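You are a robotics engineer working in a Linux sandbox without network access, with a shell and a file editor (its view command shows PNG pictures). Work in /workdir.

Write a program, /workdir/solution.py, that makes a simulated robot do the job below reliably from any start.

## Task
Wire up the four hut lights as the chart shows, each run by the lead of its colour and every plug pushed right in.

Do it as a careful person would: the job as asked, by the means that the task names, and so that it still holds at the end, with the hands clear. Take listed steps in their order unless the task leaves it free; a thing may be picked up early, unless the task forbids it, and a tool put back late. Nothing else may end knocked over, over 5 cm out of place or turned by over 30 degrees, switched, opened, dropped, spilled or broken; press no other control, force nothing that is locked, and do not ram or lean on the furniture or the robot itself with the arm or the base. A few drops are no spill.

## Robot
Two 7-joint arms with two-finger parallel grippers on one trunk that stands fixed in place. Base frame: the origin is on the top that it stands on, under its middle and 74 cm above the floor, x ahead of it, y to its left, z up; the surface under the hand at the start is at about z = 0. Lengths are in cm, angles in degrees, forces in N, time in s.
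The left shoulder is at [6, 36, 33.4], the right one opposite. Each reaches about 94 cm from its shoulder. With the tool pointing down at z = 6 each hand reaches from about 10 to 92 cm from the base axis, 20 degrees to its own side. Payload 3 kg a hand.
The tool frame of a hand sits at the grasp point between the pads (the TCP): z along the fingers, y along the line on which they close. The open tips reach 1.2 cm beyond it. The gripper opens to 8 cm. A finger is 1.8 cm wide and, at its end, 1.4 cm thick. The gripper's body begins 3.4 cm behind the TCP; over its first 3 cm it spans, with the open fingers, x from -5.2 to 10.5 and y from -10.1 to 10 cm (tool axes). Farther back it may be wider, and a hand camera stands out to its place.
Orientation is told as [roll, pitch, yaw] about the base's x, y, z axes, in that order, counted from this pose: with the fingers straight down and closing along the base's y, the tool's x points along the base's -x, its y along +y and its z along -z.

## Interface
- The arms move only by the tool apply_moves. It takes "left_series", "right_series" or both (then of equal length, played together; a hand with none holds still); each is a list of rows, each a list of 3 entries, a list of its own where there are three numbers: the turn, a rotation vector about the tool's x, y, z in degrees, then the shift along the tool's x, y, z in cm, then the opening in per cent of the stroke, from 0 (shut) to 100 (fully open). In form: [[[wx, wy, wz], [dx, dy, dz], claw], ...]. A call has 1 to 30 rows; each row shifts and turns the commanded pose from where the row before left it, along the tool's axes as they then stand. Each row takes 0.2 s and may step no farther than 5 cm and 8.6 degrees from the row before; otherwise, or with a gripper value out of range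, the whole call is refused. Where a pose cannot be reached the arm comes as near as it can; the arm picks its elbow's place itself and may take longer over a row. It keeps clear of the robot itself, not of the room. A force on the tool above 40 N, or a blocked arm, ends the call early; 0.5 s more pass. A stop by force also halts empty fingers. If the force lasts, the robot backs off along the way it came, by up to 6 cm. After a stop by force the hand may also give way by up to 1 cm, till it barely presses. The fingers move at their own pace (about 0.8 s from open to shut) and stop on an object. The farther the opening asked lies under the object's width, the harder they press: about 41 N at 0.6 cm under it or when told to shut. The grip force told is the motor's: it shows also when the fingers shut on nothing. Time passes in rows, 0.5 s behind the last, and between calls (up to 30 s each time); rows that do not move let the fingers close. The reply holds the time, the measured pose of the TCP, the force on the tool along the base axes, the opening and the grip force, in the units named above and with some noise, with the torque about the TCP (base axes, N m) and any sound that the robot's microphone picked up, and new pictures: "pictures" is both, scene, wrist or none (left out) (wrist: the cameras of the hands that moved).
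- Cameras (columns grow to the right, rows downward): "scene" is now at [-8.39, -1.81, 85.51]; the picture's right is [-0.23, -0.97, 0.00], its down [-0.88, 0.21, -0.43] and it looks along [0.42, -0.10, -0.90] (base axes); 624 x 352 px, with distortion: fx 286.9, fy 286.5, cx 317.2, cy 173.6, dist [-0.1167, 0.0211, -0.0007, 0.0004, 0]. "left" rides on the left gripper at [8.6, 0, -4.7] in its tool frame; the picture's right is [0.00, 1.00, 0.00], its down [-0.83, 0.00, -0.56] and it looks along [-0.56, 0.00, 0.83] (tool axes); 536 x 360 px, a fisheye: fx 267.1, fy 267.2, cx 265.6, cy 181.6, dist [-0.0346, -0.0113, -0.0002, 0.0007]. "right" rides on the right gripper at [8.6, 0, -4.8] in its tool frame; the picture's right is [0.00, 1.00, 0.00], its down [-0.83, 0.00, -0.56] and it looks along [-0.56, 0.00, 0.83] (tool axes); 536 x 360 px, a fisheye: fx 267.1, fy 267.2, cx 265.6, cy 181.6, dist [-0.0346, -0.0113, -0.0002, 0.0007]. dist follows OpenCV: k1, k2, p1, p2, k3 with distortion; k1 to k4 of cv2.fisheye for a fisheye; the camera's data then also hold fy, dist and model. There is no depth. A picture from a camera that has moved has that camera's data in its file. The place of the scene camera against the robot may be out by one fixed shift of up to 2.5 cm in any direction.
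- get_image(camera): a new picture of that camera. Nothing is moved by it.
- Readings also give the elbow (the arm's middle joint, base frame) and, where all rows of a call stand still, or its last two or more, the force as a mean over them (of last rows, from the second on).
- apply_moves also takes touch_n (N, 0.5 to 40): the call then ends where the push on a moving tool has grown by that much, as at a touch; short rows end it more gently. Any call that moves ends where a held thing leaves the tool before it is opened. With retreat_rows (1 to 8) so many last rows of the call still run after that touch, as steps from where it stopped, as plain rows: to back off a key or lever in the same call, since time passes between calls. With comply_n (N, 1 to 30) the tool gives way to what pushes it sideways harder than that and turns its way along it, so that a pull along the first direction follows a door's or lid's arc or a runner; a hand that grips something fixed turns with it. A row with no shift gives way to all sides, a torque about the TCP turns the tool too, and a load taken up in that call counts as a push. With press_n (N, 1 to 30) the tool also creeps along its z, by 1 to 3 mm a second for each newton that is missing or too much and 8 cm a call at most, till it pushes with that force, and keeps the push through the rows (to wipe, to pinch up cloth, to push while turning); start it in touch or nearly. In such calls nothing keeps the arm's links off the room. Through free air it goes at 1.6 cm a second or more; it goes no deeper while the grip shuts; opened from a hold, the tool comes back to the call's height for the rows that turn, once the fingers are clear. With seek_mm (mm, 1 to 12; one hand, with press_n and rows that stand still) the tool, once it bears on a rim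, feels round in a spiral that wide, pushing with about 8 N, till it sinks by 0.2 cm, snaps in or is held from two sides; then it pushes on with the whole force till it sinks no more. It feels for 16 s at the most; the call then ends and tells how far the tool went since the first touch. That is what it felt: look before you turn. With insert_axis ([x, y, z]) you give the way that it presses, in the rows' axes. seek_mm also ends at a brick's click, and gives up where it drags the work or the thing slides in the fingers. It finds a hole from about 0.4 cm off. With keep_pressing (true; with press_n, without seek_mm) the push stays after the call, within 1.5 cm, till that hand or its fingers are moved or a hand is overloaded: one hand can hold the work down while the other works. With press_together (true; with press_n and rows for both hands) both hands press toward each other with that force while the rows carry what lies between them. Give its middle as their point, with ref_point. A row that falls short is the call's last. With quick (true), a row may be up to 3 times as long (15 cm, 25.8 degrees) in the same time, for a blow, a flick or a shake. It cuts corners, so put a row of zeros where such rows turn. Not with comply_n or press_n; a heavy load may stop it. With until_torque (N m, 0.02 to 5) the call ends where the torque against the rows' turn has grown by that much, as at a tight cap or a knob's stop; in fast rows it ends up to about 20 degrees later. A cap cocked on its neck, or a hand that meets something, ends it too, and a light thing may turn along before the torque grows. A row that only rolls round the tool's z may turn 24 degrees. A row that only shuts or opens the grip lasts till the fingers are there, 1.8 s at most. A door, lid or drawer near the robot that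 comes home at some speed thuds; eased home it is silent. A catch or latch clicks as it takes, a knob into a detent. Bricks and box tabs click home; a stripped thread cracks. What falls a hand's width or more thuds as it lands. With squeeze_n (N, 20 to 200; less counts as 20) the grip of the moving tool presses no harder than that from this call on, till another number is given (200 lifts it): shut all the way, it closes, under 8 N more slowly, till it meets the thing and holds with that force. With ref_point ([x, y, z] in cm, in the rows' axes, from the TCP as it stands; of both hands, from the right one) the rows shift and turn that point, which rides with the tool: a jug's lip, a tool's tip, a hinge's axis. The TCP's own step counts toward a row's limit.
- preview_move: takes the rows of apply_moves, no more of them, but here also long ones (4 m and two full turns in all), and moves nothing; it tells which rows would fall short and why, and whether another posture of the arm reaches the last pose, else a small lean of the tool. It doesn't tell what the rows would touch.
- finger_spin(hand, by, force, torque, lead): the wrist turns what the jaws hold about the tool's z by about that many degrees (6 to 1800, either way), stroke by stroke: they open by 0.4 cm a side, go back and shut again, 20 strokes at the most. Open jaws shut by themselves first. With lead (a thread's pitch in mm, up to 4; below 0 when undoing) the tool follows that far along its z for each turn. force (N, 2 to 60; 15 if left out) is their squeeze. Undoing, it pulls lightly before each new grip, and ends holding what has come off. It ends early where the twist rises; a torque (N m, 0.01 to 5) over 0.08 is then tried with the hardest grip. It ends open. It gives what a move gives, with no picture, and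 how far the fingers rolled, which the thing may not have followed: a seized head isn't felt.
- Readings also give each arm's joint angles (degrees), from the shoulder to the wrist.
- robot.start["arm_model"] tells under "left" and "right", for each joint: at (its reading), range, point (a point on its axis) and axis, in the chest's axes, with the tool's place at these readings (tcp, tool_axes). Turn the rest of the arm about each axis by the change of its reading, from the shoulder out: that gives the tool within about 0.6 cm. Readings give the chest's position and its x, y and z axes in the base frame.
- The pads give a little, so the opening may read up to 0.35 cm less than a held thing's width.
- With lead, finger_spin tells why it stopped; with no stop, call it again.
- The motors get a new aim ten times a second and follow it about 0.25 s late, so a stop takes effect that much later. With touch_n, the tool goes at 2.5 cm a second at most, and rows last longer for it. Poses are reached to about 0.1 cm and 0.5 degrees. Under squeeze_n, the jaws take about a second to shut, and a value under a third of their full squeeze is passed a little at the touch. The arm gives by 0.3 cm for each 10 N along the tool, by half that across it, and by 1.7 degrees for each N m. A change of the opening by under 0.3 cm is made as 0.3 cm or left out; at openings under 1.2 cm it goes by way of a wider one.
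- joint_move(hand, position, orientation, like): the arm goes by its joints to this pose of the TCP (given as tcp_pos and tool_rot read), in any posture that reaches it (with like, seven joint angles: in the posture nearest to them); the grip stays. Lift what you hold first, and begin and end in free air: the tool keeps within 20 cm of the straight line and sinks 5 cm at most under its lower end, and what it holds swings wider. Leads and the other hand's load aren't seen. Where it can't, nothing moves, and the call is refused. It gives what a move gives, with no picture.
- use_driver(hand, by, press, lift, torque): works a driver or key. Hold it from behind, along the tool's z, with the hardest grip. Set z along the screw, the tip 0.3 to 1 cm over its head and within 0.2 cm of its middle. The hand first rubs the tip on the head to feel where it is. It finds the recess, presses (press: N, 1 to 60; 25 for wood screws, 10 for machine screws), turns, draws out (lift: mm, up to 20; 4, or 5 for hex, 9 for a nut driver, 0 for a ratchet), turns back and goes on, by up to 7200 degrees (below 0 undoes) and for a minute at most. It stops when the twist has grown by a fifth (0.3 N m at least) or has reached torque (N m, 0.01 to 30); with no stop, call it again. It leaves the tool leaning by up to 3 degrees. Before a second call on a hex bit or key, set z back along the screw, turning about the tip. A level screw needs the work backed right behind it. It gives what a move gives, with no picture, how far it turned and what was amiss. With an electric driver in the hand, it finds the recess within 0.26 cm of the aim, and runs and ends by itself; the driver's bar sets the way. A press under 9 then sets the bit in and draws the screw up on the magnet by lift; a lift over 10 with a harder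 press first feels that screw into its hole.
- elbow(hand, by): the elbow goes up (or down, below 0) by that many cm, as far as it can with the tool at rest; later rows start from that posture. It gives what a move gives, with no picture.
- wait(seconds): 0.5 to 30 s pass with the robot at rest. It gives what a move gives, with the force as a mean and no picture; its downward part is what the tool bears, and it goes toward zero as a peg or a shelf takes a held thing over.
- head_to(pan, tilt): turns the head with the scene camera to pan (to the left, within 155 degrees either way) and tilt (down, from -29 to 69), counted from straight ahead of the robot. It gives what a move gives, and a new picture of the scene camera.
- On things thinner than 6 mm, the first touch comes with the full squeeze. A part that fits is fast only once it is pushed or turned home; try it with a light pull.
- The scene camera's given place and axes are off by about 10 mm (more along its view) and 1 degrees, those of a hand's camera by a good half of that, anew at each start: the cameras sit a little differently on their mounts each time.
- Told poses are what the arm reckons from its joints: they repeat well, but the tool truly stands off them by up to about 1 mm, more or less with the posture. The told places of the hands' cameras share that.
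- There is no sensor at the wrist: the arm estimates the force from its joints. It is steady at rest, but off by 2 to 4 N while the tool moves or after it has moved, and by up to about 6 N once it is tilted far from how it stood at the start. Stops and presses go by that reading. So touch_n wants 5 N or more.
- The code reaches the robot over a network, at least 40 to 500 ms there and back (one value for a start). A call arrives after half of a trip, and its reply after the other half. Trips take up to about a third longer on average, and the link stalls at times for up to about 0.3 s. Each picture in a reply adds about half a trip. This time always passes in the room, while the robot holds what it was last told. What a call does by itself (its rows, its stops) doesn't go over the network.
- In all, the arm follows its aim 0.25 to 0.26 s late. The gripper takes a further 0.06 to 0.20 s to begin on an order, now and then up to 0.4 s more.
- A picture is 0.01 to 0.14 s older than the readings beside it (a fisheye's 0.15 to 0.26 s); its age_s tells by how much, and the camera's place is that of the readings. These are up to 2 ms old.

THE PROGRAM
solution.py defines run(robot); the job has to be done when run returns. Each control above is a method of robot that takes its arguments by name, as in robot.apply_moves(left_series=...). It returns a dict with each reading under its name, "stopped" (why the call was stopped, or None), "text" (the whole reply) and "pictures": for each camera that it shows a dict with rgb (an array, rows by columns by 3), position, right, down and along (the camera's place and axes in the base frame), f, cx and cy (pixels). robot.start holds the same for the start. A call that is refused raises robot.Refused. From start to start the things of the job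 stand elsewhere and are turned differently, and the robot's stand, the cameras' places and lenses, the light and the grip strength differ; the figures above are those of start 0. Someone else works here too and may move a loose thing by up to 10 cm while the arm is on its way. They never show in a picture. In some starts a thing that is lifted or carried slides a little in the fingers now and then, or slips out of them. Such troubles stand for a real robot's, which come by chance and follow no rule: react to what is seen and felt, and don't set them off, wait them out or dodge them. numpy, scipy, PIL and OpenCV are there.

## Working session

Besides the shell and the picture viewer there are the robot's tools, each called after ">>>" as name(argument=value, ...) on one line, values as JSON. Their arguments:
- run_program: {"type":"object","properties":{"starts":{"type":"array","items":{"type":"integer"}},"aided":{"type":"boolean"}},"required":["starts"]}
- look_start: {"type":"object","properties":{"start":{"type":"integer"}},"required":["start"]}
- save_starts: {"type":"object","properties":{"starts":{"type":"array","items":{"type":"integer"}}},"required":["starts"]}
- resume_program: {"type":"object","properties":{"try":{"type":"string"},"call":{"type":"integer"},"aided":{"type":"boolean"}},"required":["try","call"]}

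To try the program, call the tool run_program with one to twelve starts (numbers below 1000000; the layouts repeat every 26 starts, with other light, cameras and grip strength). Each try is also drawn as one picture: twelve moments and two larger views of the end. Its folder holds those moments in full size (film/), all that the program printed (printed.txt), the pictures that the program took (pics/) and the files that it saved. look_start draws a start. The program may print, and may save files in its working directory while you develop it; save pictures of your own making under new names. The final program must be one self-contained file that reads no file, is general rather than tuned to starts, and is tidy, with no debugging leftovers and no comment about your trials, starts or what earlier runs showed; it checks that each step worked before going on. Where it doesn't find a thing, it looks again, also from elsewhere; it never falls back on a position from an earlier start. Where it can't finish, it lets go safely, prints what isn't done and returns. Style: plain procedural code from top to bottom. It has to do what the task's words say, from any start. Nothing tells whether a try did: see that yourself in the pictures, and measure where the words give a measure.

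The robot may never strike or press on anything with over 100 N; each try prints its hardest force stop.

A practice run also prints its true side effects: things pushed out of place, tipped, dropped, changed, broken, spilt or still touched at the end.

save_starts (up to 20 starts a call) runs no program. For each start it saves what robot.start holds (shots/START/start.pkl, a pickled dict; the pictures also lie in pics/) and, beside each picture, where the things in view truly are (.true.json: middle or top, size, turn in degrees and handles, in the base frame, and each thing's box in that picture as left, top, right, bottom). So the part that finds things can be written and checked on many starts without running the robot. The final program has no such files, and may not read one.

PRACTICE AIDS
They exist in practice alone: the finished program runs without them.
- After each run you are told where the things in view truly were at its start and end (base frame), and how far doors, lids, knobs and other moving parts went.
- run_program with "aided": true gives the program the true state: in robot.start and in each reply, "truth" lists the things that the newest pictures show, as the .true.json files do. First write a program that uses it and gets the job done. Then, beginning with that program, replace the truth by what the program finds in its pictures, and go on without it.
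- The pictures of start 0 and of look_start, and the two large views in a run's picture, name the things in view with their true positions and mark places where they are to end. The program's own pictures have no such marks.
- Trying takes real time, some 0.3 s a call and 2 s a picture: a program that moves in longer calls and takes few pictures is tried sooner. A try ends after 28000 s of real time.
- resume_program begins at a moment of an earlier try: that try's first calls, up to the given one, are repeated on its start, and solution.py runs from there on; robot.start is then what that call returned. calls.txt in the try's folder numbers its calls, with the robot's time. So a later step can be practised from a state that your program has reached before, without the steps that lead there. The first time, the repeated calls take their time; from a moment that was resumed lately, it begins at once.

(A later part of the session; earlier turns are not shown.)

```bash
cd /workdir && sed -n 1,560p solution.py
```

```text
"""Wire up four hut lights: every lead's two plugs go into the sockets that the chart names.

The robot places the row of boxes and reads the chart. Then it looks over the table and takes one step, again and
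again: it draws a lead aside or into reach, or it picks a plug up and pushes it into its socket till it snaps in.

Lengths are in cm, angles in degrees, forces in N, all in the robot's base frame.
"""
import heapq
import itertools

import cv2
import numpy as np
from scipy import ndimage
from scipy.linalg import block_diag
from scipy.optimize import least_squares
from scipy.sparse.csgraph import dijkstra
from scipy.spatial.distance import cdist
from scipy.spatial.transform import Rotation

HANDS = ("left", "right")
OTHER = {"left": "right", "right": "left"}
UP = np.array([0.0, 0.0, 1.0])

# A plug, measured along its axis from the middle of its barrel.
PLUG_RADIUS, PIN_RADIUS, BARREL_HALF, PIN_END, BOOT_END = 0.7, 0.2, 1.3, 2.2, -2.3
CORD_LENGTH = 48.5

# The row of boxes, measured along its front from the dimmer's middle socket to the left.
SOCKETS = {"red hut": 33.5, "yellow hut": 24.5, "cells": 15.5, "IN": 8.0, "1": 4.0, "2": 0.0, "3": -4.0, "4": -8.0,
           "green hut": -20.0, "blue hut": -30.0}
SOCKET_HEIGHT, ROW_END = 2.6, 37.0

# The table, measured in the same way: its right end, the end of the part that is worked on, and of its free part.
SIDE_WALL, NEAR_END, FREE_END = -45.5, 78.0, 128.5

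# What the program knows: filled in by run().
world = {}


class Setback(Exception):
    """A step did not work; the caller may try it in another way."""


def unit(v):
    return v / np.linalg.norm(v, axis=-1, keepdims=True)


def heading(yaw):
    return np.array([np.cos(np.radians(yaw)), np.sin(np.radians(yaw)), 0.0])


def yaw_of(v):
    return float(np.degrees(np.arctan2(v[1], v[0])))


def wrap(angle):
    return (angle + 180) % 360 - 180


# ---------------------------------------------------------------- arm geometry

TOOL_DOWN = np.diag([-1.0, 1.0, -1.0])
SHOULDER = {"left": np.array([6.0, 36.0, 33.4]), "right": np.array([6.0, -36.0, 33.4])}
JOINT_SIGN = {"left": np.array([-1.0, 1, -1, 1, -1, 1, -1]), "right": np.ones(7)}
MIRROR = {"left": np.array([1.0, -1, 1]), "right": np.ones(3)}
JOINT_MIN = np.array([-164.0, -99, -164, 6, -164, -33, -209])
JOINT_MAX = np.array([164.0, 99, 164, 174, 164, 179, 119])
PARK = {"left": np.array([-25.0, -50, 0, 140, 0, 90, -20]), "right": np.array([0.0, -60, 0, 110, 0, 60, 0])}
UPPER_ARM, FOREARM, WRIST = np.array([[8.25, 0, 31.6], [-8.25, 0, 38.4], [-8.8, 0, 20.7]])

# Balls that wrap the right arm: link, x, y, z in that link's frame, radius. The left arm is its mirror image.
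ARM_BALLS = np.array([
    (0, 0, 0, -33, 8.0), (0, 0, 0, -25, 7.0), (0, 0, 0, -16, 6.3), (0, 0, 0, -8, 6.5), (1, 0, -6, 0, 6.5),
    (1, 0, 6, 0, 6.5), (2, 0, 0, 8, 6.3), (2, 0, 0, 15, 6.3), (2, 0, 0, 22, 6.3), (2, 4, 3, 27, 6.3),
    (3, 0, -5.5, 0, 6.3), (3, 0, 5.5, 0, 6.3), (3, -4, -3, 4, 6.3), (4, 0, 0, -31, 6.2), (4, 0, 0, -26, 6.2),
    (4, 0, 0, -21, 6.2), (4, 0, 6, -17, 4.5), (4, 0, 8, -12, 3.8), (4, 0, 8, -7, 4.0), (4, 0, 8, 0, 5.2),
    (4, 0, 3, 0, 5.2), (5, 0, -1, 0, 5.3), (5, -8.8, 0, -4, 4.8), (5, -8.8, 0, 0, 4.8), (5, -8.8, 0, 6, 4.5),
    (6, 0, 5.5, -13, 3.3), (6, 0, -5.5, -13, 3.3)])
ARM_LINKS = ARM_BALLS[:, 0].astype(int)
FIXED_BALLS, WRIST_BALLS = 6, 17

# Balls that wrap the gripper's body, the block on its front and the camera at its back.
HAND_BALLS = np.array(
    [(x, y, -4.4, 1.0) for x in (-1.2, 1.2) for y in np.linspace(-9.1, 9.1, 13)]
    + [(0, y, z, 2.3) for y in np.linspace(-8, 8, 5) for z in (-6, -9)]
    + [(-4.9, y, z, 0.3) for y in (-1.4, 0, 1.4) for z in (-4.4, -5.8, -7.3)]
    + [(-3.6, 0, -5.8, 1.6), (8.8, 0, -6.0, 1.8), (5, 0, -7.5, 1.0)])


def hand_balls(gap):
    """The gripper's balls with its fingers open by gap."""
    finger = [(x, y, z, 0.1) for x in (-0.8, 0.8) for y in (0.1, 1.3) for z in (1.1, -0.6)] + [(0, 1.7, -2.5, 1.1)]
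    both = [(x, side * (y + gap / 2), z, r) for side in (-1, 1) for x, y, z, r in finger]
    return np.vstack([HAND_BALLS, both])


def tool_axes(yaw, tilt=0.0, roll=0.0):
    """Fingers down, the camera behind them as seen along yaw, the hand leaning back by tilt."""
    return Rotation.from_euler("ZXY", [yaw, roll, -tilt], degrees=True).as_matrix() @ TOOL_DOWN


def turn_about(axis, angles):
    """Rotation matrices about y (axis 1) or z (axis 2); angles in radians."""
    i, j = (axis + 1) % 3, (axis + 2) % 3
    m = np.zeros((len(angles), 3, 3))
    m[:, axis, axis] = 1
    m[:, i, i] = m[:, j, j] = np.cos(angles)
    m[:, j, i] = np.sin(angles)
    m[:, i, j] = -m[:, j, i]
    return m


def link_frames(hand, postures):
    """Axes and origins of the seven links for each posture; the last link is the tool."""
    angles = np.radians(np.atleast_2d(postures) * JOINT_SIGN[hand])
    axes = [turn_about(2, angles[:, 0])]
    for i in range(1, 7):
        axes.append(axes[-1] @ turn_about(1 if i % 2 else 2, angles[:, i]))
    shoulder = np.tile(SHOULDER[hand], (len(angles), 1))
    elbow = shoulder + axes[2] @ UPPER_ARM
    wrist = elbow + axes[3] @ FOREARM
    origins = [shoulder, shoulder, shoulder, elbow, wrist, wrist, wrist + axes[5] @ WRIST]
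    return np.stack(axes, 1), np.stack(origins, 1)


def postures_for(hand, position, axes, step=2.0):
    """All postures that put the tool at this pose, sampled over the last joint."""
    q7 = np.radians(np.arange(JOINT_MIN[6], JOINT_MAX[6], step)) * JOINT_SIGN[hand][6]
    link6 = axes @ turn_about(2, -q7)
    reach = position - link6 @ WRIST - SHOULDER[hand]
    upper, fore = np.linalg.norm(UPPER_ARM), np.linalg.norm(FOREARM)
    cos4 = ((reach ** 2).sum(1) - upper ** 2 - fore ** 2) / (2 * upper * fore)
    q4 = np.arccos(np.clip(cos4, -1, 1)) + np.arctan(UPPER_ARM[0] / UPPER_ARM[2]) - np.arctan(FOREARM[0] / FOREARM[2])
    in4, in6 = turn_about(1, -q4) @ UPPER_ARM + FOREARM, np.einsum("nji,nj->ni", link6, reach)
    sin5 = -in6[:, 1] / in4[:, 0]
    keep = np.tile(np.flatnonzero((abs(cos4) < 1) & (abs(sin5) < 1)), 2)
    q7, link6, q4, in4, in6, q5 = q7[keep], link6[keep], q4[keep], in4[keep], in6[keep], np.arcsin(sin5[keep])
    q5[len(keep) // 2:] = np.pi - q5[len(keep) // 2:]
    q6 = np.arctan2(in4[:, 0] * np.cos(q5), in4[:, 2]) - np.arctan2(in6[:, 0], in6[:, 2])
    m = link6 @ turn_about(1, -q6) @ turn_about(2, -q5) @ turn_about(1, -q4)
    q1, q3 = np.arctan2(m[:, 1, 2], m[:, 0, 2]), np.arctan2(m[:, 2, 1], -m[:, 2, 0])
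    q2 = np.arccos(np.clip(m[:, 2, 2], -1, 1))
    found = np.vstack([np.stack([q1, q2, q3, q4, q5, q6, q7], 1),
                       np.stack([q1 + np.pi, -q2, q3 + np.pi, q4, q5, q6, q7], 1)])
    found = (np.degrees(found) * JOINT_SIGN[hand] - JOINT_MIN) % 360 + JOINT_MIN
    return found[(found <= JOINT_MAX).all(1)]


def arm_balls(hand, postures, gap):
    """Middles (posture, ball, xyz) and radii of the balls of the arm and then of its gripper."""
    axes, origins = link_frames(hand, postures)
    gripper = hand_balls(gap)
    arm = origins[:, ARM_LINKS] + np.einsum("nbij,bj->nbi", axes[:, ARM_LINKS], ARM_BALLS[:, 1:4] * MIRROR[hand])
    tool = origins[:, 6, None] + gripper[:, :3] @ axes[:, 6].transpose(0, 2, 1)
    return np.concatenate([arm, tool], 1), np.concatenate([ARM_BALLS[:, 4], gripper[:, 3]])


# ---------------------------------------------------------------- room to move

# Balls that wrap the trunk: its foot, the plate on that, and the pole that leans back.
TRUNK_BALLS = np.array([(0, 0, 2, 6.5), (4, 0, 9.5, 4.0), (-5, 0, 9.5, 6.0)]
                       + [(-0.17 * (z - 10), 0, z, 3.5) for z in range(10, 90, 5)])
POSTS = np.vstack([TRUNK_BALLS] + [np.c_[SHOULDER[hand] + ARM_BALLS[:3, 1:4], ARM_BALLS[:3, 4]] for hand in HANDS])

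# How far one arm keeps off each ball of the other arm's base.
BASE_MARGINS = 4.0, 3.5, 2.5, 0.0, 1.5, 1.5


def block(middle, yaw, size):
    """An upright box as an obstacle."""
    return np.array([*middle, yaw, *np.asarray(size) / 2], float)


def box_distance(points, boxes):
    """Distance from each point to the nearest of these boxes; below zero inside."""
    axes = turn_about(2, np.radians(-boxes[:, 3]))
    local = np.float32(axes) @ np.float32(points).reshape(-1, 3).T - np.float32(axes @ boxes[:, :3, None])
    outside = abs(local) - np.float32(boxes[:, 4:, None])
    distances = np.sqrt((np.maximum(outside, 0) ** 2).sum(1)) + np.minimum(outside.max(1), 0)
    return distances.min(0).reshape(points.shape[:-1])


def ball_distance(middles, radii, others, other_radii):
    """For each posture, the least gap between two sets of balls."""
    middles, others = np.float32(middles), np.float32(others)
    square = ((middles ** 2).sum(-1)[..., None, :] + (others ** 2).sum(-1)[..., None]
              - 2 * others @ np.swapaxes(middles, -1, -2))
    return ((np.sqrt(abs(square)) - np.float32(other_radii)[:, None]).min(-2) - radii).min(-1)


def hand_room(position, axes, gap, things=()):
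    """How far the gripper at this pose stays off the row, the walls, the robot's fixed parts and these things."""
    balls = hand_balls(gap)
    middles, radii = position + balls[:, :3] @ axes.T, balls[:, 3]
    return min((box_distance(middles, np.vstack([world["blocks"], *things])) - radii).min(),
               ball_distance(middles, radii, POSTS[:, :3], POSTS[:, 3]) - 1.5)


def clearances(hand, postures, gap, other_posture):
    """For each posture the gaps left: gripper to the room and the table, then the arm's with their margins."""
    postures = np.atleast_2d(postures)
    middles, radii = arm_balls(hand, postures, gap)
    other, other_radii = arm_balls(OTHER[hand], other_posture, 8.0)
    other_radii += np.r_[BASE_MARGINS, np.full(len(other_radii) - FIXED_BALLS, 4.0)]
    count = len(ARM_BALLS)
    room = box_distance(middles[:, FIXED_BALLS:], world["blocks"]) - radii[FIXED_BALLS:]
    far, far_radii = middles[:, WRIST_BALLS:], radii[WRIST_BALLS:]
    return np.stack([
        room[:, count - FIXED_BALLS:].min(1),
        (middles[:, count:, 2] - radii[count:]).min(1),
        room[:, :count - FIXED_BALLS].min(1) - 2.0,
        ball_distance(middles, radii, TRUNK_BALLS[:, :3], TRUNK_BALLS[:, 3]) - 2.5,
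        ball_distance(far, far_radii, middles[:, :FIXED_BALLS + 2], radii[:FIXED_BALLS + 2]) - 3.0,
        ball_distance(middles[:, FIXED_BALLS:], radii[FIXED_BALLS:], other[0], other_radii),
        (np.minimum(postures - JOINT_MIN, JOINT_MAX - postures).min(1) - 1.5) / 2.5,
        np.linalg.norm(postures[:, None] - world["refused"][hand], axis=-1).min(1) / 5 - 4], 1)


def good_postures(hand, poses, gap):
    """Postures at the first pose that also serve the later ones, each with a cost that grows near obstacles."""
    start = last = postures_for(hand, *poses[0])
    cost = np.zeros(len(start))
    for k, pose in enumerate(poses):
        if k and len(start):
            there = postures_for(hand, *pose)
            if not len(there):
                return start[:0], cost[:0]
            apart = np.linalg.norm(last[:, None] - there, axis=-1)
            keep = apart.min(1) < 25 + 6 * np.linalg.norm(pose[0] - poses[k - 1][0])
            start, cost, last = start[keep], cost[keep], there[apart.argmin(1)[keep]]
        if not len(start):
            break
        gaps = clearances(hand, last, gap, PARK[OTHER[hand]])[:, 2:]
        keep = gaps.min(1) > 0
        start, cost, last = start[keep], np.maximum(cost, np.exp(-gaps / 2).sum(1))[keep], last[keep]
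    return start, cost + np.maximum(abs(start[:, 2]) - 50, 0) / 80 + np.maximum(15 - start[:, 5], 0) / 40


def off_line(points, corners):
    """How far each point lies from the line through these corners."""
    legs, offsets = np.diff(corners, axis=0), points[:, None] - corners[:-1]
    shares = np.clip((offsets * legs).sum(-1) / ((legs ** 2).sum(-1) + 1e-6), 0, 1)
    return np.linalg.norm(offsets - shares[..., None] * legs, axis=-1).min(1)


def bend_path(path, shortfall):
    """Bend a path between its ends, so that it is short and lacks no room."""
    count, path, pull = len(path) - 2, path.copy(), 0.02
    chain = pull * np.kron(2 * np.eye(count) - np.eye(count, k=1) - np.eye(count, k=-1), np.eye(7))
    for _ in range(18):
        nudged = path[1:-1] + np.vstack([np.zeros(7), np.eye(7) * 0.2])[:, None]
        tries = 2 * np.maximum(shortfall(nudged.reshape(-1, 7)), 0).reshape(8, count, -1)
        if tries[0].max() < 1.0:
            break
        slope = ((tries[1:] - tries[0]) / 0.2).transpose(1, 0, 2)
        normal = block_diag(*(slope @ slope.transpose(0, 2, 1) + 0.01 * np.eye(7))) + chain
        downhill = (slope @ tries[0][..., None])[..., 0] - pull * np.diff(path, 2, axis=0)
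        step = np.linalg.solve(normal, downhill.ravel()).reshape(count, 7)
        path[1:-1] = np.clip(path[1:-1] - step / max(1, abs(step).max() / 12), JOINT_MIN + 1, JOINT_MAX - 1)
    return path


def sweep(start, end):
    """Postures close together on the straight way between two."""
    return np.linspace(start, end, int(abs(end - start).max() / 3) + 3)


def corner_cuts(path, allowed):
    """The postures of a path at which the arm has to change its course; None where even a step isn't allowed."""
    route, i = [], 0
    while i < len(path) - 1:
        j = i
        while j < len(path) - 1 and allowed(sweep(path[i], path[j + 1])):
            j += 1
        if j == i:
            return None
        route.append(path[j])
        i = j
    return route


def lacking(hand, ends, gap, other_posture, height):
    """A measure of how far postures fall short of room to travel in; near an end that has little, less is asked."""
    def room(postures):
        return clearances(hand, postures, gap, other_posture) - [2.0, height, 2.0, 1.5, 1.0, 3.0, 0, 0]

    def lack(postures, spare, rise):
        away = np.linalg.norm(postures[:, None] - ends, axis=-1)
        return np.minimum((at_ends - 0.3 + rise * away[..., None]).min(1), spare) - room(postures)

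    at_ends = room(ends)
    return lack


def tool_places(hand, postures):
    return link_frames(hand, postures)[1][:, 6]


def plan_path(hand, corners, gap, other_posture):
    """The postures to pass on a clear way from the first corner to the last, or None."""
    def allowed(postures):
        tool = tool_places(hand, postures)
        return (off_line(tool, tool[[0, -1]]).max() < 12 and tool[:, 2].min() > min(tool[0, 2], tool[-1, 2]) - 3
                and lack(postures, 0.0, 0.02).max() < 0)

    lack = lacking(hand, corners[[0, -1]], gap, other_posture, 7.0)
    along = np.r_[0, np.cumsum(abs(np.diff(corners, axis=0)).max(1) + 1e-6)]
    span = np.linalg.norm(np.diff(tool_places(hand, corners[[0, -1]]), axis=0))
    shares = np.linspace(0, along[-1], int(max(along[-1] / 12, span / 4)) + 3)
    path = np.stack([np.interp(shares, along, corners[:, j]) for j in range(7)], 1)
    for _ in range(2):
        path = bend_path(path, lambda postures: lack(postures, 1.5, 0.1))
        route = corner_cuts(path, allowed)
        if route or lack(path, 0.0, 0.02).max() > 0:
            return route
        path = (np.repeat(path, 2, axis=0)[1:] + np.repeat(path, 2, axis=0)[:-1]) / 2
    return None


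def raised(hand, posture):
    """A posture near this one with the hand turned as it is, but well above the table and before the row."""
    axes, origins = link_frames(hand, posture)
    behind, along = row_coordinates(origins[0, 6])
    aim = on_row(min(behind, -9), along, np.clip(origins[0, 6, 2], 22, 40))

    def misses(other):
        turned, moved = link_frames(hand, other)
        return np.r_[moved[0, 6] - aim, 6 * (turned - axes)[0, 6].ravel(), 0.04 * (other - posture)]

    low, high = JOINT_MIN + 6, JOINT_MAX - 6
    return least_squares(misses, np.clip(posture, low, high), bounds=(low - 1, high + 1), max_nfev=8).x


def plan_travel(hand, start, goals, costs, gap, other_posture, effort=8):
    """A route for the empty hand to one of the goal postures, the cheapest and nearest first; None if there is none."""
    picks = []
    for i in np.argsort(costs + np.linalg.norm(goals - start, axis=1) / 250):
        if len(picks) < 4 and all(abs(goals[i] - goal).max() > 25 for goal in picks):
            picks.append(goals[i])
    chance = np.random.default_rng(0)
    for attempt in range(effort):
        for goal in picks:
            corners = np.linspace(start, goal, 4)
            if attempt % 2:
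                corners[1:3] = [raised(hand, start), raised(hand, goal)]
            corners[1:3] += attempt // 2 / 5 * chance.normal(0, 1, 7) * [30, 15, 30, 15, 50, 40, 50]
            route = plan_path(hand, np.clip(corners, JOINT_MIN, JOINT_MAX), gap, other_posture)
            if route:
                return route
    return None


def carrying_room(hand, postures):
    """The clearances that are to spare while a lead is carried."""
    gaps = clearances(hand, postures.reshape(-1, 7), 1.4, PARK[OTHER[hand]]) - [2.2, 4.0, 1.5, 1.0, 0.3, 2.0, 0, 0]
    return gaps.reshape(*postures.shape[:-1], -1)


def carrying_postures(hand, point, side, axes, leash):
    """Postures with the hand near this point of a track and about so turned, and what their straying costs."""
    anchor, length, held_end, _ = leash
    postures, costs = [np.zeros((0, 7))], [np.zeros(0)]
    outward = unit((point - SHOULDER[hand]) * [1, 1, 0])
    leans = Rotation.from_rotvec([tuck * np.cross(UP, outward) + roll * outward
                                  for tuck in (0, 15, 30, -15) for roll in (0, -18, 18)], degrees=True).as_matrix()
    for aside, height, lean in itertools.product((0, -4, 4), (7, 11, 15), leans):
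        place = point + aside * side + height * UP
        behind, along = row_coordinates(place)
        slack = length - np.linalg.norm(place + lean @ axes @ held_end - anchor)
        if behind < max(along - ROW_END - 4, 0) - 4 and slack > 0:
            postures.append(postures_for(hand, place, lean @ axes, 8.0))
            costs.append(np.full(len(postures[-1]), abs(aside) / 20 + abs(height - 10) / 40 + 1 - lean[2, 2]))
    return np.vstack(postures), np.concatenate(costs)


def plan_carry(hand, starts, goals, leash):
    """The cheapest postures that lead from one of the starts to one of the goals along a track, low over the table."""
    ends = np.array([postures[costs.argmin()] for postures, costs in (starts, goals)])
    axes, (first, last) = link_frames(hand, ends)[0][:, 6], tool_places(hand, ends)
    track = [point for point in leash[3] if (point - first)[1] * (last - point)[1] > 0]
    corners = np.array([first, *track, last]) * [1, 1, 0]
    lengths = np.r_[0, np.cumsum(np.linalg.norm(np.diff(corners, axis=0), axis=1) + 1e-6)]
    turn = Rotation.from_matrix(axes[1] @ axes[0].T)
    shares = np.linspace(0, 1, int(max(lengths[-1] / 7, turn.magnitude() / 0.3)) + 3)
    points = np.stack([np.interp(shares * lengths[-1], lengths, corners[:, j]) for j in range(3)], 1)
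    sides = unit(np.cross(UP, np.gradient(points, axis=0) + 1e-6))
    paths, totals = starts[0][:, None], starts[1]
    for k in range(1, len(shares)):
        at_goal, turned = k == len(shares) - 1, (turn ** shares[k]).as_matrix() @ axes[0]
        postures, costs = goals if at_goal else carrying_postures(hand, points[k], sides[k], turned, leash)
        steps = cdist(paths[:, -1], postures)
        sums = totals[:, None] + np.where(steps < 55, (steps / 60) ** 2, np.inf)
        costs = costs + sums.min(0)
        best = [i for i in np.argsort(costs)[:400] if costs[i] < np.inf]
        if not best:
            return None
        paths = np.hstack([paths[sums.argmin(0)[best]], postures[best, None]])
        before, between, after = carrying_room(hand, np.linspace(paths[:, -2], paths[:, -1], 3))
        keep = (between > np.minimum(np.minimum(before, after), 0) - 0.5).all(1) & ((after > 0).all(1) | at_goal)
        paths, totals = paths[keep], (costs[best] + 0.2 * np.exp(-abs(after) / 1.5).sum(1))[keep]
        if not keep.any():
            return None
    return paths[totals.argmin()]


def carrying_route(hand, path):
    """The path of a carried lead, with only those stops that keep it on its track and clear of things."""
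    def allowed(postures):
        room = carrying_room(hand, postures)
        return (np.ptp(cdist(postures[[0, -1]], path).argmin(1)) < 2
                or ((room > np.minimum(room[[0, -1]].min(0), 0) - 0.3).all()
                    and off_line(tool_places(hand, postures), tool_places(hand, path)).max() < 3))

    return corner_cuts(path, allowed)


# ---------------------------------------------------------------- moving

STILL = (np.zeros(3), np.zeros(3))


def note(reply):
    """Keep the readings of a reply."""
    if "left_tcp_pos" in reply:
        world["reading"] = reply
    return reply


def reading(hand, name):
    return np.array(world["reading"][f"{hand}_{name}"], float)


def joints(hand):
    return reading(hand, "joint angles")


def finger_gap(hand):
    return float(reading(hand, "finger_gap"))


def tool_pose(hand):
    axes = Rotation.from_euler("xyz", reading(hand, "tool_rot"), degrees=True).as_matrix() @ TOOL_DOWN
    return reading(hand, "tcp_pos"), axes


def play(robot, hand, rows, **options):
    """Play rows of (turn, shift) with the opening that this hand was last given."""
    series = [[[float(v) for v in turn], [float(v) for v in shift], world["opening"][hand]] for turn, shift in rows]
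    return note(robot.apply_moves(**{f"{hand}_series": series}, **options))


def set_fingers(robot, hand, gap):
    """Open or shut the fingers to this gap."""
    opening = min(gap / 0.08, 100.0)
    if world["opening"][hand] != opening:
        world["opening"][hand] = opening
        play(robot, hand, [STILL])


def glide(robot, hand, position, axes=None, step=2.0, **options):
    """Move the tool in a straight line; tells how far from its aim it ended."""
    start, now = tool_pose(hand)
    turn = Rotation.from_matrix(now.T @ (now if axes is None else axes)).as_rotvec(degrees=True)
    count = int(min(30, max(np.linalg.norm(position - start) / step, np.linalg.norm(turn) / 6) + 1))
    rows = []
    for _ in range(count):
        rows.append((turn / count, now.T @ (position - start) / count))
        now = now @ Rotation.from_rotvec(turn / count, degrees=True).as_matrix()
    play(robot, hand, rows, **options)
    return np.linalg.norm(tool_pose(hand)[0] - position)


def is_at(hand, posture):
    """Whether the elbow and the tool stand as in this posture."""
    return abs(np.diff(link_frames(hand, [posture, joints(hand)])[1], axis=0)).max() < 4


def follow(robot, hand, route):
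    """Take the arm along a route of postures, in shorter moves where one is refused; ends where it can't go on."""
    route = list(route)
    while route:
        axes, origins = link_frames(hand, route[0])
        angles = Rotation.from_matrix(axes[0, 6] @ TOOL_DOWN).as_euler("xyz", degrees=True)
        try:
            reply = note(robot.joint_move(hand=hand, position=origins[0, 6].tolist(), orientation=angles.tolist(),
                                          like=route[0].tolist()))
        except robot.Refused:
            if np.linalg.norm(route[0] - joints(hand)) > 30:
                route.insert(0, (route[0] + joints(hand)) / 2)
                continue
            world["refused"][hand] = np.vstack([world["refused"][hand], route[0]])
            world["socket postures"].clear()
            return
        if reply["stopped"]:
            raise Setback(f"the {hand} arm was stopped on its way")
        if abs(joints(hand) - route.pop(0)).max() > 15:
            return


def travel(robot, hand, goals, costs, leash=None, spare=None):
    """Take the arm through free air to one of the goal postures; by the spare route, if it finds no other."""
    for _ in range(5):
        if leash:
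            path = plan_carry(hand, (joints(hand)[None], np.zeros(1)), (goals, costs), leash)
            route = None if path is None else carrying_route(hand, path)
        else:
            route = plan_travel(hand, joints(hand), goals, costs, finger_gap(hand), joints(OTHER[hand]))
        route, spare = route or spare, None
        if not route:
            break
        follow(robot, hand, route)
        if is_at(hand, route[-1]) and np.linalg.norm(tool_pose(hand)[0] - link_frames(hand, route[-1])[1][0, 6]) < 0.8:
            return
        costs = costs + 0.5 * (abs(goals - route[-1]).max(1) < 25)
    raise Setback(f"the {hand} arm found no way")


def park(robot, hand):
    """Fold an arm up, out of the way."""
    if not is_at(hand, PARK[hand]):
        travel(robot, hand, PARK[hand][None], np.zeros(1))


def call_up(robot, hand):
    """Make this the working hand; the other one gets out of its way."""
    park(robot, OTHER[hand])
    world["hands"] = hand, OTHER[hand]


# ---------------------------------------------------------------- cameras

CAMERA_PLACE, CAMERA_SLANT = np.array([8.6, 0.0, -4.75]), 34.3
HUES = {"red": 0.0, "yellow": 48.0, "green": 140.0, "blue": 215.0}


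def camera_view(picture, error=np.zeros(6)):
    """A picture with its camera shifted and turned by the error of its mount."""
    axes = np.array([picture["right"], picture["down"], picture["along"]], float)
    return dict(picture, place=picture["position"] + error[:3] @ axes,
                axes=Rotation.from_rotvec(error[3:], degrees=True).as_matrix() @ axes)


def take_view(robot, hand):
    """A new picture; the arm rests a moment first, as a picture is older than the pose told with it."""
    note(robot.wait(seconds=0.5))
    picture = note(robot.get_image(camera=hand))["pictures"][hand]
    return camera_view(dict(picture, hand=hand, tool=(*tool_pose(hand), finger_gap(hand))), world["mount"][hand])


def lens(view, off_axis):
    """How far from the picture's middle, in focal lengths, a ray at this angle (radians) lands."""
    k = view["dist"]
    if view["model"] == "fisheye":
        return off_axis * np.polyval([k[3], k[2], k[1], k[0], 1], off_axis ** 2)
    slope = np.tan(np.minimum(off_axis, 1.2))
    return slope * np.polyval([k[4], k[1], k[0], 1], slope ** 2)


def to_pixels(view, points):
    local = (points - view["place"]) @ view["axes"].T
```

```bash
cd /workdir && sed -n 560,1010p solution.py
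```

```text
    local = (points - view["place"]) @ view["axes"].T
    across = np.hypot(local[..., 0], local[..., 1]) + 1e-9
    scale = lens(view, np.minimum(np.arctan2(across, local[..., 2]), 1.6)) / across
    return local[..., :2] * scale[..., None] * [view["f"], view["fy"]] + [view["cx"], view["cy"]]


def to_rays(view, pixels):
    flat = (pixels - np.array([view["cx"], view["cy"]])) / [view["f"], view["fy"]]
    radius = np.linalg.norm(flat, axis=-1, keepdims=True) + 1e-9
    angles = np.linspace(0, 1.5, 600)
    angle = np.interp(radius, lens(view, angles), angles)
    return np.concatenate([flat / radius * np.sin(angle), np.cos(angle)], -1) @ view["axes"]


def sample(view, points, image=None, outside=0):
    """What the picture (or an image made from it) shows at a grid of points."""
    pixels = to_pixels(view, points).astype(np.float32)
    return cv2.remap(view["rgb"] if image is None else image, pixels[..., 0], pixels[..., 1], cv2.INTER_LINEAR,
                     borderValue=outside)


def level_grid(xs, ys, z):
    return np.stack(np.broadcast_arrays(xs[:, None], ys, z), -1)


def looking_pose(target, yaw, slant, distance):
    """The tool pose from which the hand's camera looks at target along yaw, slant degrees off straight down."""
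    axes = tool_axes(yaw, slant - CAMERA_SLANT)
    sight = heading(yaw) * np.sin(np.radians(slant)) - UP * np.cos(np.radians(slant))
    return target - distance * sight - axes @ CAMERA_PLACE, axes


def look_at(robot, hand, target, yaw, slant, distance, leeway=1.0):
    """Take a picture of target from about this direction, wherever the arm is at ease."""
    goals, costs = [], []
    for turn, tip, farther in ((0, 0, 0), (12, 0, 0), (-12, 0, 0), (0, -12, 2), (25, -6, 2), (-25, -6, 2),
                               (0, -20, 5), (45, -10, 3), (-45, -10, 3)):
        pose = looking_pose(target, yaw + turn * leeway, slant + tip * (slant > 15), distance + farther)
        if hand_room(*pose, finger_gap(hand)) > 3:
            postures, cost = good_postures(hand, [pose], finger_gap(hand))
            goals.append(postures)
            costs.append(cost + abs(turn) / 100 + abs(tip) / 60)
            if len(cost) and cost.min() < 0.2:
                break
    if not goals:
        raise Setback("no room to look")
    travel(robot, hand, np.vstack(goals), np.concatenate(costs))
    return take_view(robot, hand)


def mount_error(views):
    """The shift and turn of a hand's camera that make rays to the same features in several views meet."""
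    sift, found = cv2.SIFT_create(1500, contrastThreshold=0.02, enable_precise_upscale=True), []
    for view in views:
        grey = cv2.cvtColor(view["rgb"], cv2.COLOR_RGB2GRAY)
        grey = cv2.resize(grey, None, fx=2, fy=2, interpolation=cv2.INTER_CUBIC)
        points, looks = sift.detectAndCompute(grey, None)
        pixels = np.array([point.pt for point in points]) / 2 - 0.25
        found.append((to_rays(dict(view, axes=np.eye(3)), pixels), looks))
    pairs = []
    for i in range(len(views)):
        for j in range(i):
            for best, second in cv2.BFMatcher().knnMatch(found[i][1], found[j][1], k=2):
                one, two = found[i][0][best.queryIdx], found[j][0][best.trainIdx]
                if best.distance < 0.72 * second.distance and np.linalg.norm(one - two) > 0.012:
                    pairs.append((i, j, *one, *two))
    pairs = np.array(pairs).reshape(-1, 8)

    def misses(error, pairs):
        cameras = [camera_view(view, error) for view in views]
        places, axes = np.array([c["place"] for c in cameras]), np.array([c["axes"] for c in cameras])
        i, j = pairs[:, :2].astype(int).T
        one, two = np.einsum("ni,nij->nj", pairs[:, 2:5], axes[i]), np.einsum("ni,nij->nj", pairs[:, 5:], axes[j])
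        across = np.cross(one, places[j] - places[i]), np.cross(two, places[j] - places[i])
        pixels = views[0]["f"] * (across[0] * two).sum(1) / np.sqrt((across[0] ** 2 + across[1] ** 2).sum(1) + 1e-9)
        return np.r_[pixels, 0.5 * error]

    error = np.zeros(6)
    for limit, scale in ((14, 3.0), (5, 1.0), (2, 0.4)):
        near = pairs[abs(misses(error, pairs)[:-6]) < limit]
        error = least_squares(misses, error, loss="cauchy", f_scale=scale, args=(near,)).x
    return error if (abs(misses(error, near)) < 0.8).sum() > 80 and abs(error).max() < 3 else None


# ---------------------------------------------------------------- the row of boxes

def on_row(behind, along, z=0.0):
    """A point given from the foot of the dimmer's front: behind that front, along the row to the left, and up."""
    origin, yaw = world["row"]
    return origin + behind * heading(yaw) + along * heading(yaw + 90) + z * UP


def row_coordinates(points):
    """How far points lie behind the row's front, and how far along it."""
    origin, yaw = world["row"]
    return (points - origin) @ heading(yaw), (points - origin) @ heading(yaw + 90)


def at_socket(name, before=0.0):
    return on_row(-before, SOCKETS[name], SOCKET_HEIGHT)


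def set_row(origin, yaw, doubt):
    """Place the row, and with it the chart behind it, the shelf above, the walls and what stands at the table's end."""
    def box(front, back, along, width, low, high):
        size = np.array([back - front, width, high - low]) + 2 * doubt
        return block(on_row((front + back) / 2, along, (low + high) / 2), yaw, size)

    world["row"] = origin, yaw
    huts = [along for name, along in SOCKETS.items() if name.endswith("hut")]
    world["boxes"] = np.array([box(0, 6.5, 0, 20, -4, 5.4), box(0, 6.5, SOCKETS["cells"], 6.4, -4, 4)]
                              + [box(0, 6.5, along, 6.4, -4, 4) for along in huts]
                              + [box(0.3, 6.3, along, 7.2, 4, 11.4) for along in huts])
    room = [box(8.5, 99, ROW_END - 50, 100, -50, 13), box(12, 99, ROW_END - 50, 100, -50, 27),
            box(6, 99, 0, 400, 60, 200), box(32, 99, 0, 400, -50, 200), box(-200, 99, SIDE_WALL - 50, 100, -50, 200),
            box(-200, 99, FREE_END + 50, 100, -50, 9)]
    world["blocks"] = np.vstack([world["boxes"], room])


def colour_strengths(image, white):
    """For each hut's colour, how strongly each pixel of an image shows it."""
    hue, strength, bright = cv2.split(cv2.cvtColor(np.float32(image / white), cv2.COLOR_RGB2HSV))
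    return {colour: strength * (abs(wrap(hue - wanted)) < 25) * (bright > 0.1) for colour, wanted in HUES.items()}


def thickest(strength):
    """The pixel in the middle of the largest spot of a colour."""
    share = cv2.GaussianBlur(np.float32(strength > 0.4), (0, 0), 6)
    return np.unravel_index(share.argmax(), share.shape)


def spot_row(view):
    """Place the row roughly, by the huts' roofs in a picture of the scene camera; tells whether all four showed."""
    grid = level_grid(np.arange(15, 70, 0.4), np.arange(-75, 55, 0.4), 9.0)
    top = sample(view, grid)
    roofs = [grid[thickest(part)] for part in colour_strengths(top, np.median(top[top.any(-1)], axis=0)).values()]
    origin, yaw, misses = lay_row([SOCKETS[f"{colour} hut"] for colour in HUES], np.array(roofs))
    if misses.max() < 2.5:
        set_row(origin - 4.8 * heading(yaw), yaw, 2.5)
    return misses.max() < 2.5


def lay_row(alongs, places, weights=None):
    """Origin and yaw of the row that has these points at these distances along it, and how far each is off."""
    alongs = np.array(alongs)
    yaw = yaw_of(np.polyfit(alongs, places, 1, w=weights)[0]) - 90
    origins = (places - alongs[:, None] * heading(yaw + 90)) * [1, 1, 0]
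    origin = np.average(origins, axis=0, weights=weights)
    return origin, yaw, np.linalg.norm(origins - origin, axis=1)


def socket_strength(view, places):
    """How much the picture at each place differs from a small upright ring around it."""
    tones = np.log(view["rgb"].astype(np.float32) + 12)

    def around(radius, count):
        return np.array([sample(view, places + radius * np.array([0, np.cos(a), np.sin(a)]), tones, (np.nan,) * 3)
                         for a in np.arange(count) * 2 * np.pi / count])

    steps = around(0.65, 8) - around(0.15, 4).mean(0)
    return np.nan_to_num(np.sort((steps * unit(steps.mean(0) + 1e-6)).sum(-1), axis=0)[1])


def find_sockets(views):
    """Place the row exactly, by its sockets in several views; tells whether they showed."""
    step, (origin, yaw), alongs = 0.06, world["row"], np.array(list(SOCKETS.values()))
    xs, ys = origin[0] + np.arange(-10, 10, step), origin[1] + np.arange(-40, 43, step)
    grid = level_grid(xs, ys, SOCKET_HEIGHT)
    weights = np.array([(np.maximum((grid - v["place"])[..., 0], 1) / ((grid - v["place"]) ** 2).sum(-1)) ** 4
                        for v in views])
    strength = (np.array([socket_strength(view, grid) for view in views]) * weights).sum(0) / weights.sum(0)
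    strength = cv2.GaussianBlur(np.float32(strength), (0, 0), 1.5)
    wide = np.sqrt(ndimage.maximum_filter(np.maximum(strength, 0), 5))
    best, shifts = (0, None), np.mgrid[-140:141:2, -140:141:2].reshape(2, -1).T
    for turn in np.arange(-4, 4, 0.2):
        cells = np.int32((origin + alongs[:, None] * heading(yaw + turn + 90) - grid[0, 0])[:, :2] / step)
        tries = np.clip(cells + shifts[:, None], 6, np.array(wide.shape) - 7)
        score = wide[tries[..., 0], tries[..., 1]].sum(1)
        best = max(best, (score.max(), tries[score.argmax()]), key=lambda pair: pair[0])
    places, peaks = [], []
    for i, j in best[1]:
        window = strength[i - 6:i + 7, j - 6:j + 7]
        crest = np.maximum(window - 0.6 * window.max(), 0) + 1e-9
        places.append(np.average(grid[i - 6:i + 7, j - 6:j + 7].reshape(-1, 3), axis=0, weights=crest.ravel()))
        peaks.append(np.clip(window.max(), 0.01, 0.5))
    origin, yaw, misses = lay_row(alongs, np.array(places), np.array(peaks))
    found = ((np.array(peaks) > 0.15) & (misses < 0.3)).sum() >= 6
    if found:
        set_row(origin, yaw, 0.0)
    return found


def read_chart(view):
    """The two sockets that each lead joins on the chart, from right to left; None if the view doesn't show it plainly.

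    Between the drawn yellow and green huts, the four coloured lines rise side by side to sockets 1 to 4."""
    heights, alongs = np.meshgrid(np.arange(25, 4, -0.12), np.arange(36, -36, -0.15), indexing="ij")
    sheet = sample(view, on_row(11.3 + 0.73 * heights[..., None], alongs[..., None], heights[..., None]))
    strengths = colour_strengths(sheet, cv2.medianBlur(sheet, 61) + 1.0)
    shares = np.linspace(0.15, 0.85, 141)
    left, right = (np.array(thickest(strengths[colour])) for colour in ("yellow", "green"))
    band = (left + shares[:, None] * (right - left) + np.arange(34, 47)[:, None, None] * [1, 0]).T
    profiles = {colour: ndimage.map_coordinates(strengths[colour], band, order=1).mean(1) for colour in HUES}
    colours = sorted(HUES, key=lambda colour: profiles[colour].argmax())
    steps = np.diff([shares[profiles[colour].argmax()] for colour in colours])
    if min(profile.max() for profile in profiles.values()) < 0.15 or abs(steps - 0.1).max() > 0.035:
        return None
    wiring = {"black": ("cells", "IN"), **{colour: (f"{colour} hut", str(k + 1)) for k, colour in enumerate(colours)}}
    return dict(sorted(wiring.items(), key=lambda lead: max(SOCKETS[name] for name in lead[1])))


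# ---------------------------------------------------------------- seeing the leads

BARE, UNSEEN, CELL = 0, 255, 0.125
MARK = {colour: number + 1 for number, colour in enumerate([*HUES, "black"])}
FAN = np.array([heading(angle)[:2] for angle in range(0, 360, 6)])


def hidden_pixels(view):
    """Where the picture shows the boxes, the robot's own parts or the rim of the lens."""
    hidden = np.zeros(view["rgb"].shape[:2], np.uint8)
    hidden[cv2.dilate(np.uint8(cv2.blur(view["rgb"], (5, 5)).max(-1) < 8), np.ones((15, 15))) > 0] = 1
    lattice = np.mgrid[-1:1:2j, -1:1:5j, -1:1:2j].reshape(3, -1).T
    for box in world["boxes"]:
        corners = box[:3] + (lattice * (box[4:] + 0.25)) @ Rotation.from_euler("z", -box[3], degrees=True).as_matrix()
        corners[:, 2] = np.maximum(corners[:, 2], 0)
        if ((corners - view["place"]) @ view["axes"][2]).min() > 0:
            cv2.fillConvexPoly(hidden, cv2.convexHull(np.int32(to_pixels(view, corners))), 1)
    position, axes, gap = view["tool"]
    fingers = hand_balls(gap)[len(HAND_BALLS):]
    parts = np.vstack([np.c_[position + fingers[:, :3] @ axes.T, fingers[:, 3] + 0.45], POSTS + [0, 0, 0, 0.5]])
    for part in parts[(parts[:, :3] - view["place"]) @ view["axes"][2] > parts[:, 3]]:
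        sight = unit(part[:3] - view["place"])
        across = unit(np.cross(sight, view["axes"][0] + view["axes"][1]))
        rim = part[:3] + part[3] * FAN @ [across, np.cross(sight, across)]
        cv2.fillConvexPoly(hidden, np.int32(to_pixels(view, rim)), 1)
    return hidden > 0


def tint_of(rgb, table, white):
    """The share of each colour that a pixel lacks against the table; as near to grey as it may be where overexposed."""
    tint = 1 - rgb / np.where(table > 245, np.float32(white * (table / white).max(-1, keepdims=True)), table)
    return np.where(rgb > 243, tint.min(-1, keepdims=True), tint)


def mark_colours(view):
    """The view with a mark for each pixel: bare table, the colour of a lead, or unseen."""
    def blur(image, spread):
        return cv2.GaussianBlur(np.float32(image), (0, 0), spread)

    hidden, rgb = hidden_pixels(view), blur(view["rgb"], 0.5)
    rays = to_rays(view, np.stack(np.meshgrid(np.arange(rgb.shape[1]), np.arange(rgb.shape[0])), -1))
    behind, along = row_coordinates(view["place"] + rays * view["place"][2] / np.maximum(-rays[..., 2:], 0.02))
    hidden |= (behind > np.where(along > ROW_END + 2, 16, 7)) | (along < SIDE_WALL + 1)
    pixels_per_cm = view["f"] / max(view["place"][2], 13)
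    span = 2 * int(1.3 * pixels_per_cm) + 1
    filled = np.where(hidden[..., None], np.median(view["rgb"][~hidden], axis=0), view["rgb"])
    table = np.float32(cv2.medianBlur(np.uint8(filled), 2 * span + 1)) + 1
    for _ in range(2):
        loss = 1 - rgb / table
        covered = np.uint8((loss.max(-1) > 0.4) | (np.ptp(loss, axis=-1) > 0.14))
        bare = ~hidden & (cv2.dilate(covered, np.ones((5, 5))) == 0)
        weight = blur(bare, 0.7 * pixels_per_cm)[..., None] + 0.02
        table = (blur(rgb * bare[..., None], 0.7 * pixels_per_cm) + 0.02 * table) / weight
    loss = (1 - rgb / table) * ~hidden[..., None]
    deepest = cv2.dilate(blur(loss.max(-1), 0.5), np.ones((7, 7)))
    world["white"][view["hand"]] += table[bare & (table.max(-1) < 240)].sum(0)
    tint = blur(tint_of(rgb, table, world["white"][view["hand"]]) * ~hidden[..., None], 1.3)
    hue = cv2.cvtColor(1 - tint, cv2.COLOR_RGB2HSV)[..., 0]
    marks = np.argmin([abs(wrap(hue - wanted)) for wanted in HUES.values()], axis=0) + 1
    light = rgb.mean(-1) * ~hidden
    around = cv2.morphologyEx(light, cv2.MORPH_CLOSE, cv2.getStructuringElement(cv2.MORPH_ELLIPSE, (span, span)))
    grey = np.ptp(tint, axis=-1) < 0.21 * tint.max(-1)
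    marks[grey] = np.where((deepest > 0.45) & (light < 0.7 * around), MARK["black"], BARE)[grey]
    marks[loss.max(-1) < np.clip(0.6 * deepest, 0.24, 0.48)] = BARE
    return dict(view, marks=np.uint8(np.where(hidden, UNSEEN, marks)))


def barrel_outline(view, middle, axis):
    """Pixels all round the outline of a plug's barrel."""
    side = unit(np.cross(axis, UP))
    ring = middle + PLUG_RADIUS * FAN[::2] @ [side, np.cross(side, axis)]
    centre = to_pixels(view, middle)
    rims = to_pixels(view, np.vstack([ring + BARREL_HALF * axis, ring - BARREL_HALF * axis])) - centre
    return centre + FAN * ((rims @ FAN.T).max(0) / np.maximum(FAN @ FAN.T, 1e-3)).min(1)[:, None]


def dipped(middle, yaw, dip):
    """Middle and axis of a plug whose cord holds its back end up, so that it stands on its nose at this angle."""
    cos, sin, _ = heading(dip)
    height = max(PLUG_RADIUS * cos + BARREL_HALF * abs(sin), PIN_RADIUS * cos + PIN_END * sin)
    return middle + (height - PLUG_RADIUS) * UP, cos * heading(yaw) - sin * UP


def fit_plug(views, colour, middle, yaw, freedom, dip=0.0):
    """Move a plug, as freely as given in x, y, z, yaw and dip, till its outline fits the views.

    Gives its middle, its axis and the share of its outline that fits the last view."""
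    fields = []
    for view in views:
        own, scale = view["marks"] == MARK[colour], np.linalg.norm(middle - view["place"]) / view["f"]
        outside = cv2.distanceTransform(np.uint8(~own & (view["marks"] != UNSEEN)), cv2.DIST_L2, 5)
        inside = cv2.distanceTransform(np.uint8(own), cv2.DIST_L2, 5)
        fields.append(cv2.GaussianBlur(outside - inside, (0, 0), 0.8) * scale)

    def pose(change):
        change = change * freedom
        return dipped(middle + change[:3], yaw + change[3], dip + change[4])

    def outlines(change):
        return [barrel_outline(view, *pose(change))[:, ::-1].T for view in views]

    def misses(change):
        gaps = [ndimage.map_coordinates(field, outline, order=1, mode="nearest")
                for field, outline in zip(fields, outlines(change))]
        return np.r_[np.concatenate(gaps), 0.08 * change]

    change = np.zeros(5)
    for scale in (0.3, 0.1):
        change = least_squares(lambda x: misses(x - 1), change + 1, loss="cauchy", f_scale=scale, diff_step=0.02,
                               max_nfev=25).x - 1
    seen = ndimage.map_coordinates(views[-1]["marks"], outlines(change)[-1], order=0, cval=UNSEEN) != UNSEEN
    fitting = (abs(misses(change)[-5 - len(FAN):-5]) < 0.2) & seen
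    return *pose(change), fitting.sum() / max(seen.sum(), len(FAN) / 3)


def marks_in(view, points):
    return ndimage.map_coordinates(view["marks"], to_pixels(view, points)[:, ::-1].T, order=0, cval=UNSEEN)


def on_map(table, values, points, outside):
    cells = np.atleast_2d(points - table["grid"][0, 0])[:, :2].T / CELL
    return ndimage.map_coordinates(values, cells, order=0, cval=outside).reshape(points.shape[:-1])


def marks_on(table, points):
    return on_map(table, table["marks"], points, UNSEEN)


def foreign(marks, colour):
    """Which marks belong to another lead than this one."""
    return (marks != BARE) & (marks != UNSEEN) & (marks != MARK[colour])


def patch(middle, yaw, along, across):
    """Points that fill a level rectangle, given by its ranges along yaw and across it."""
    steps = [np.linspace(low, high, int((high - low) / 0.15) + 1) for low, high in (along, across)]
    return middle + (steps[0][:, None, None] * heading(yaw) + steps[1][:, None] * heading(yaw + 90)).reshape(-1, 3)


def best_view(views, middle, reach=2.0):
    """The view that shows a place from nearest, with least of it hidden."""
    around = patch(middle, 0, (-reach, reach), (-reach, reach))
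    return min(views, key=lambda v: np.linalg.norm(v["place"] - middle) + 40 * (marks_in(v, around) == UNSEEN).mean())


def without_seated(view):
    """The view with the plugs that sit in sockets blanked out."""
    marks = view["marks"].copy()
    for name in world["seated"]:
        for before in (BARREL_HALF, BARREL_HALF + 0.8):
            outline = np.int32(barrel_outline(view, at_socket(name, before), heading(world["row"][1])))
            cv2.fillPoly(marks, [outline], UNSEEN)
            cv2.polylines(marks, [outline], True, UNSEEN, 3)
    return dict(view, marks=marks)


def map_table(views, end):
    """The table from above up to this end, each place as the nearest view shows it, and the loose plugs on it."""
    views = [without_seated(view) for view in views]
    origin = world["row"][0]
    grid = level_grid(np.arange(3, origin[0] + 14, CELL), origin[1] + np.arange(SIDE_WALL, end, CELL), 0.3)
    marks, nearest = np.full(grid.shape[:2], UNSEEN, np.uint8), np.full(grid.shape[:2], 52.0)
    for view in views:
        pixels = to_pixels(view, grid).astype(np.float32)
        shown = cv2.remap(view["marks"], pixels[..., 0], pixels[..., 1], cv2.INTER_NEAREST, borderValue=UNSEEN)
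        distance = np.linalg.norm(grid - view["place"], axis=-1)
        better = (shown != UNSEEN) & (distance < nearest)
        marks[better], nearest[better] = shown[better], distance[better]
    crowding = {colour: cv2.GaussianBlur(np.float32(foreign(marks, colour)), (0, 0), 1.5 / CELL) for colour in MARK}
    table = {"grid": grid, "marks": marks, "crowding": crowding, "views": views}
    table["plugs"] = [plug for colour in MARK for plug in find_plugs(table, colour)]
    return table


def plug_near(views, colour, middle):
    """The plug that best fits a blob: its boot and cord tell which way its pin points.

    It counts as covered also where its own cord lies against it, since gripping both would tug at a seated end."""
    def share(view, yaw, along, across):
        return (marks_in(view, patch(middle, yaw, along, across)) == MARK[colour]).mean()

    def tail(yaw):
        behind = best_view(views, middle - 2.6 * heading(yaw), 0.8)
        return max(share(one, yaw, (-3.4, -1.9), (-0.6, 0.6)) for one in (view, behind))

    view = best_view(views, middle)
    yaw = max(range(0, 180, 10), key=lambda yaw: share(view, yaw, (-2.1, 2.1), (-0.45, 0.45)))
    middle, axis, fit = fit_plug([view], colour, middle, yaw, [1, 1, 0, 30, 0])
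    yaw = yaw_of(axis)
    tails = [tail(yaw), tail(yaw + 180)]
    barrel = marks_in(view, patch(middle, yaw, (-1.1, 1.1), (-0.5, 0.5)))
    flanked = max(share(view, turned, (-1.6, 1.6), (1.05, 1.9)) for turned in (yaw, yaw + 180)) > 0.07
    return {"colour": colour, "middle": middle, "yaw": wrap(yaw + 180 * np.argmax(tails)), "view": view,
            "fit": fit * (barrel != BARE).mean() * (barrel != UNSEEN).mean(), "tail": min(np.ptp(tails), 0.25),
            "covered": foreign(barrel, colour).mean() + 0.35 * flanked * len(seated_ends(colour))}


def find_plugs(table, colour):
    """The loose plugs of one lead: blobs much thicker than a cord."""
    thick = cv2.GaussianBlur(np.float32(table["marks"] == MARK[colour]), (0, 0), 0.4 / CELL)
    found, plugs = [], []
    while thick.max() > 0.65 and len(found) < 8:
        cell = np.unravel_index(thick.argmax(), thick.shape)
        blob = np.linalg.norm(table["grid"] - table["grid"][cell], axis=-1) < 1.8
        middle = table["grid"][blob & (thick > 0.6)].mean(0) * [1, 1, 0] + PLUG_RADIUS * UP
        thick[blob] = 0
        found.append(plug_near(table["views"], colour, middle))
    for plug in sorted(found, key=lambda plug: -plug["fit"] - plug["tail"]):
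        if plug["fit"] > 0.5 and all(box_distance(plug["middle"], plug_block(other)[None]) > 0.5 for other in plugs):
            plugs.append(plug)
    return plugs[:2 - len(seated_ends(colour))]


def plug_block(plug):
    return block(plug["middle"] - 0.2 * heading(plug["yaw"]), plug["yaw"], [4.0, 1.3, 1.4])


def seated_ends(colour):
    return [name for name in world["wiring"][colour] if name in world["seated"]]


def trace_cord(table, colour, ends):
    """Points on a lead's cord, the cord's direction at each, and the length of cord from each end to each point."""
    pixels = table["grid"][table["marks"] == MARK[colour]] * [1, 1, 0]
    points, yaws = [end * [1, 1, 0] for end in ends], [0.0] * len(ends)
    for i in np.unique(np.round(pixels / 1.2), axis=0, return_index=True)[1]:
        near = pixels[np.linalg.norm(pixels - pixels[i], axis=1) < 1.0]
        if len(near) > 20:
            spread, axes = np.linalg.eigh(np.cov(near[:, :2].T))
            if spread[1] > 6 * spread[0]:
                points.append(near.mean(0))
                yaws.append(yaw_of(axes[:, 1]))
    points = np.array(points)
    hops = np.linalg.norm(points[:, None] - points, axis=-1) + 1e-3
    lengths = dijkstra(hops + 0.1 * np.maximum(hops - 2.5, 0) ** 2, indices=range(len(ends)))
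    return points[len(ends):], np.array(yaws[len(ends):]), lengths[:, len(ends):]


# ---------------------------------------------------------------- choosing what to do
```

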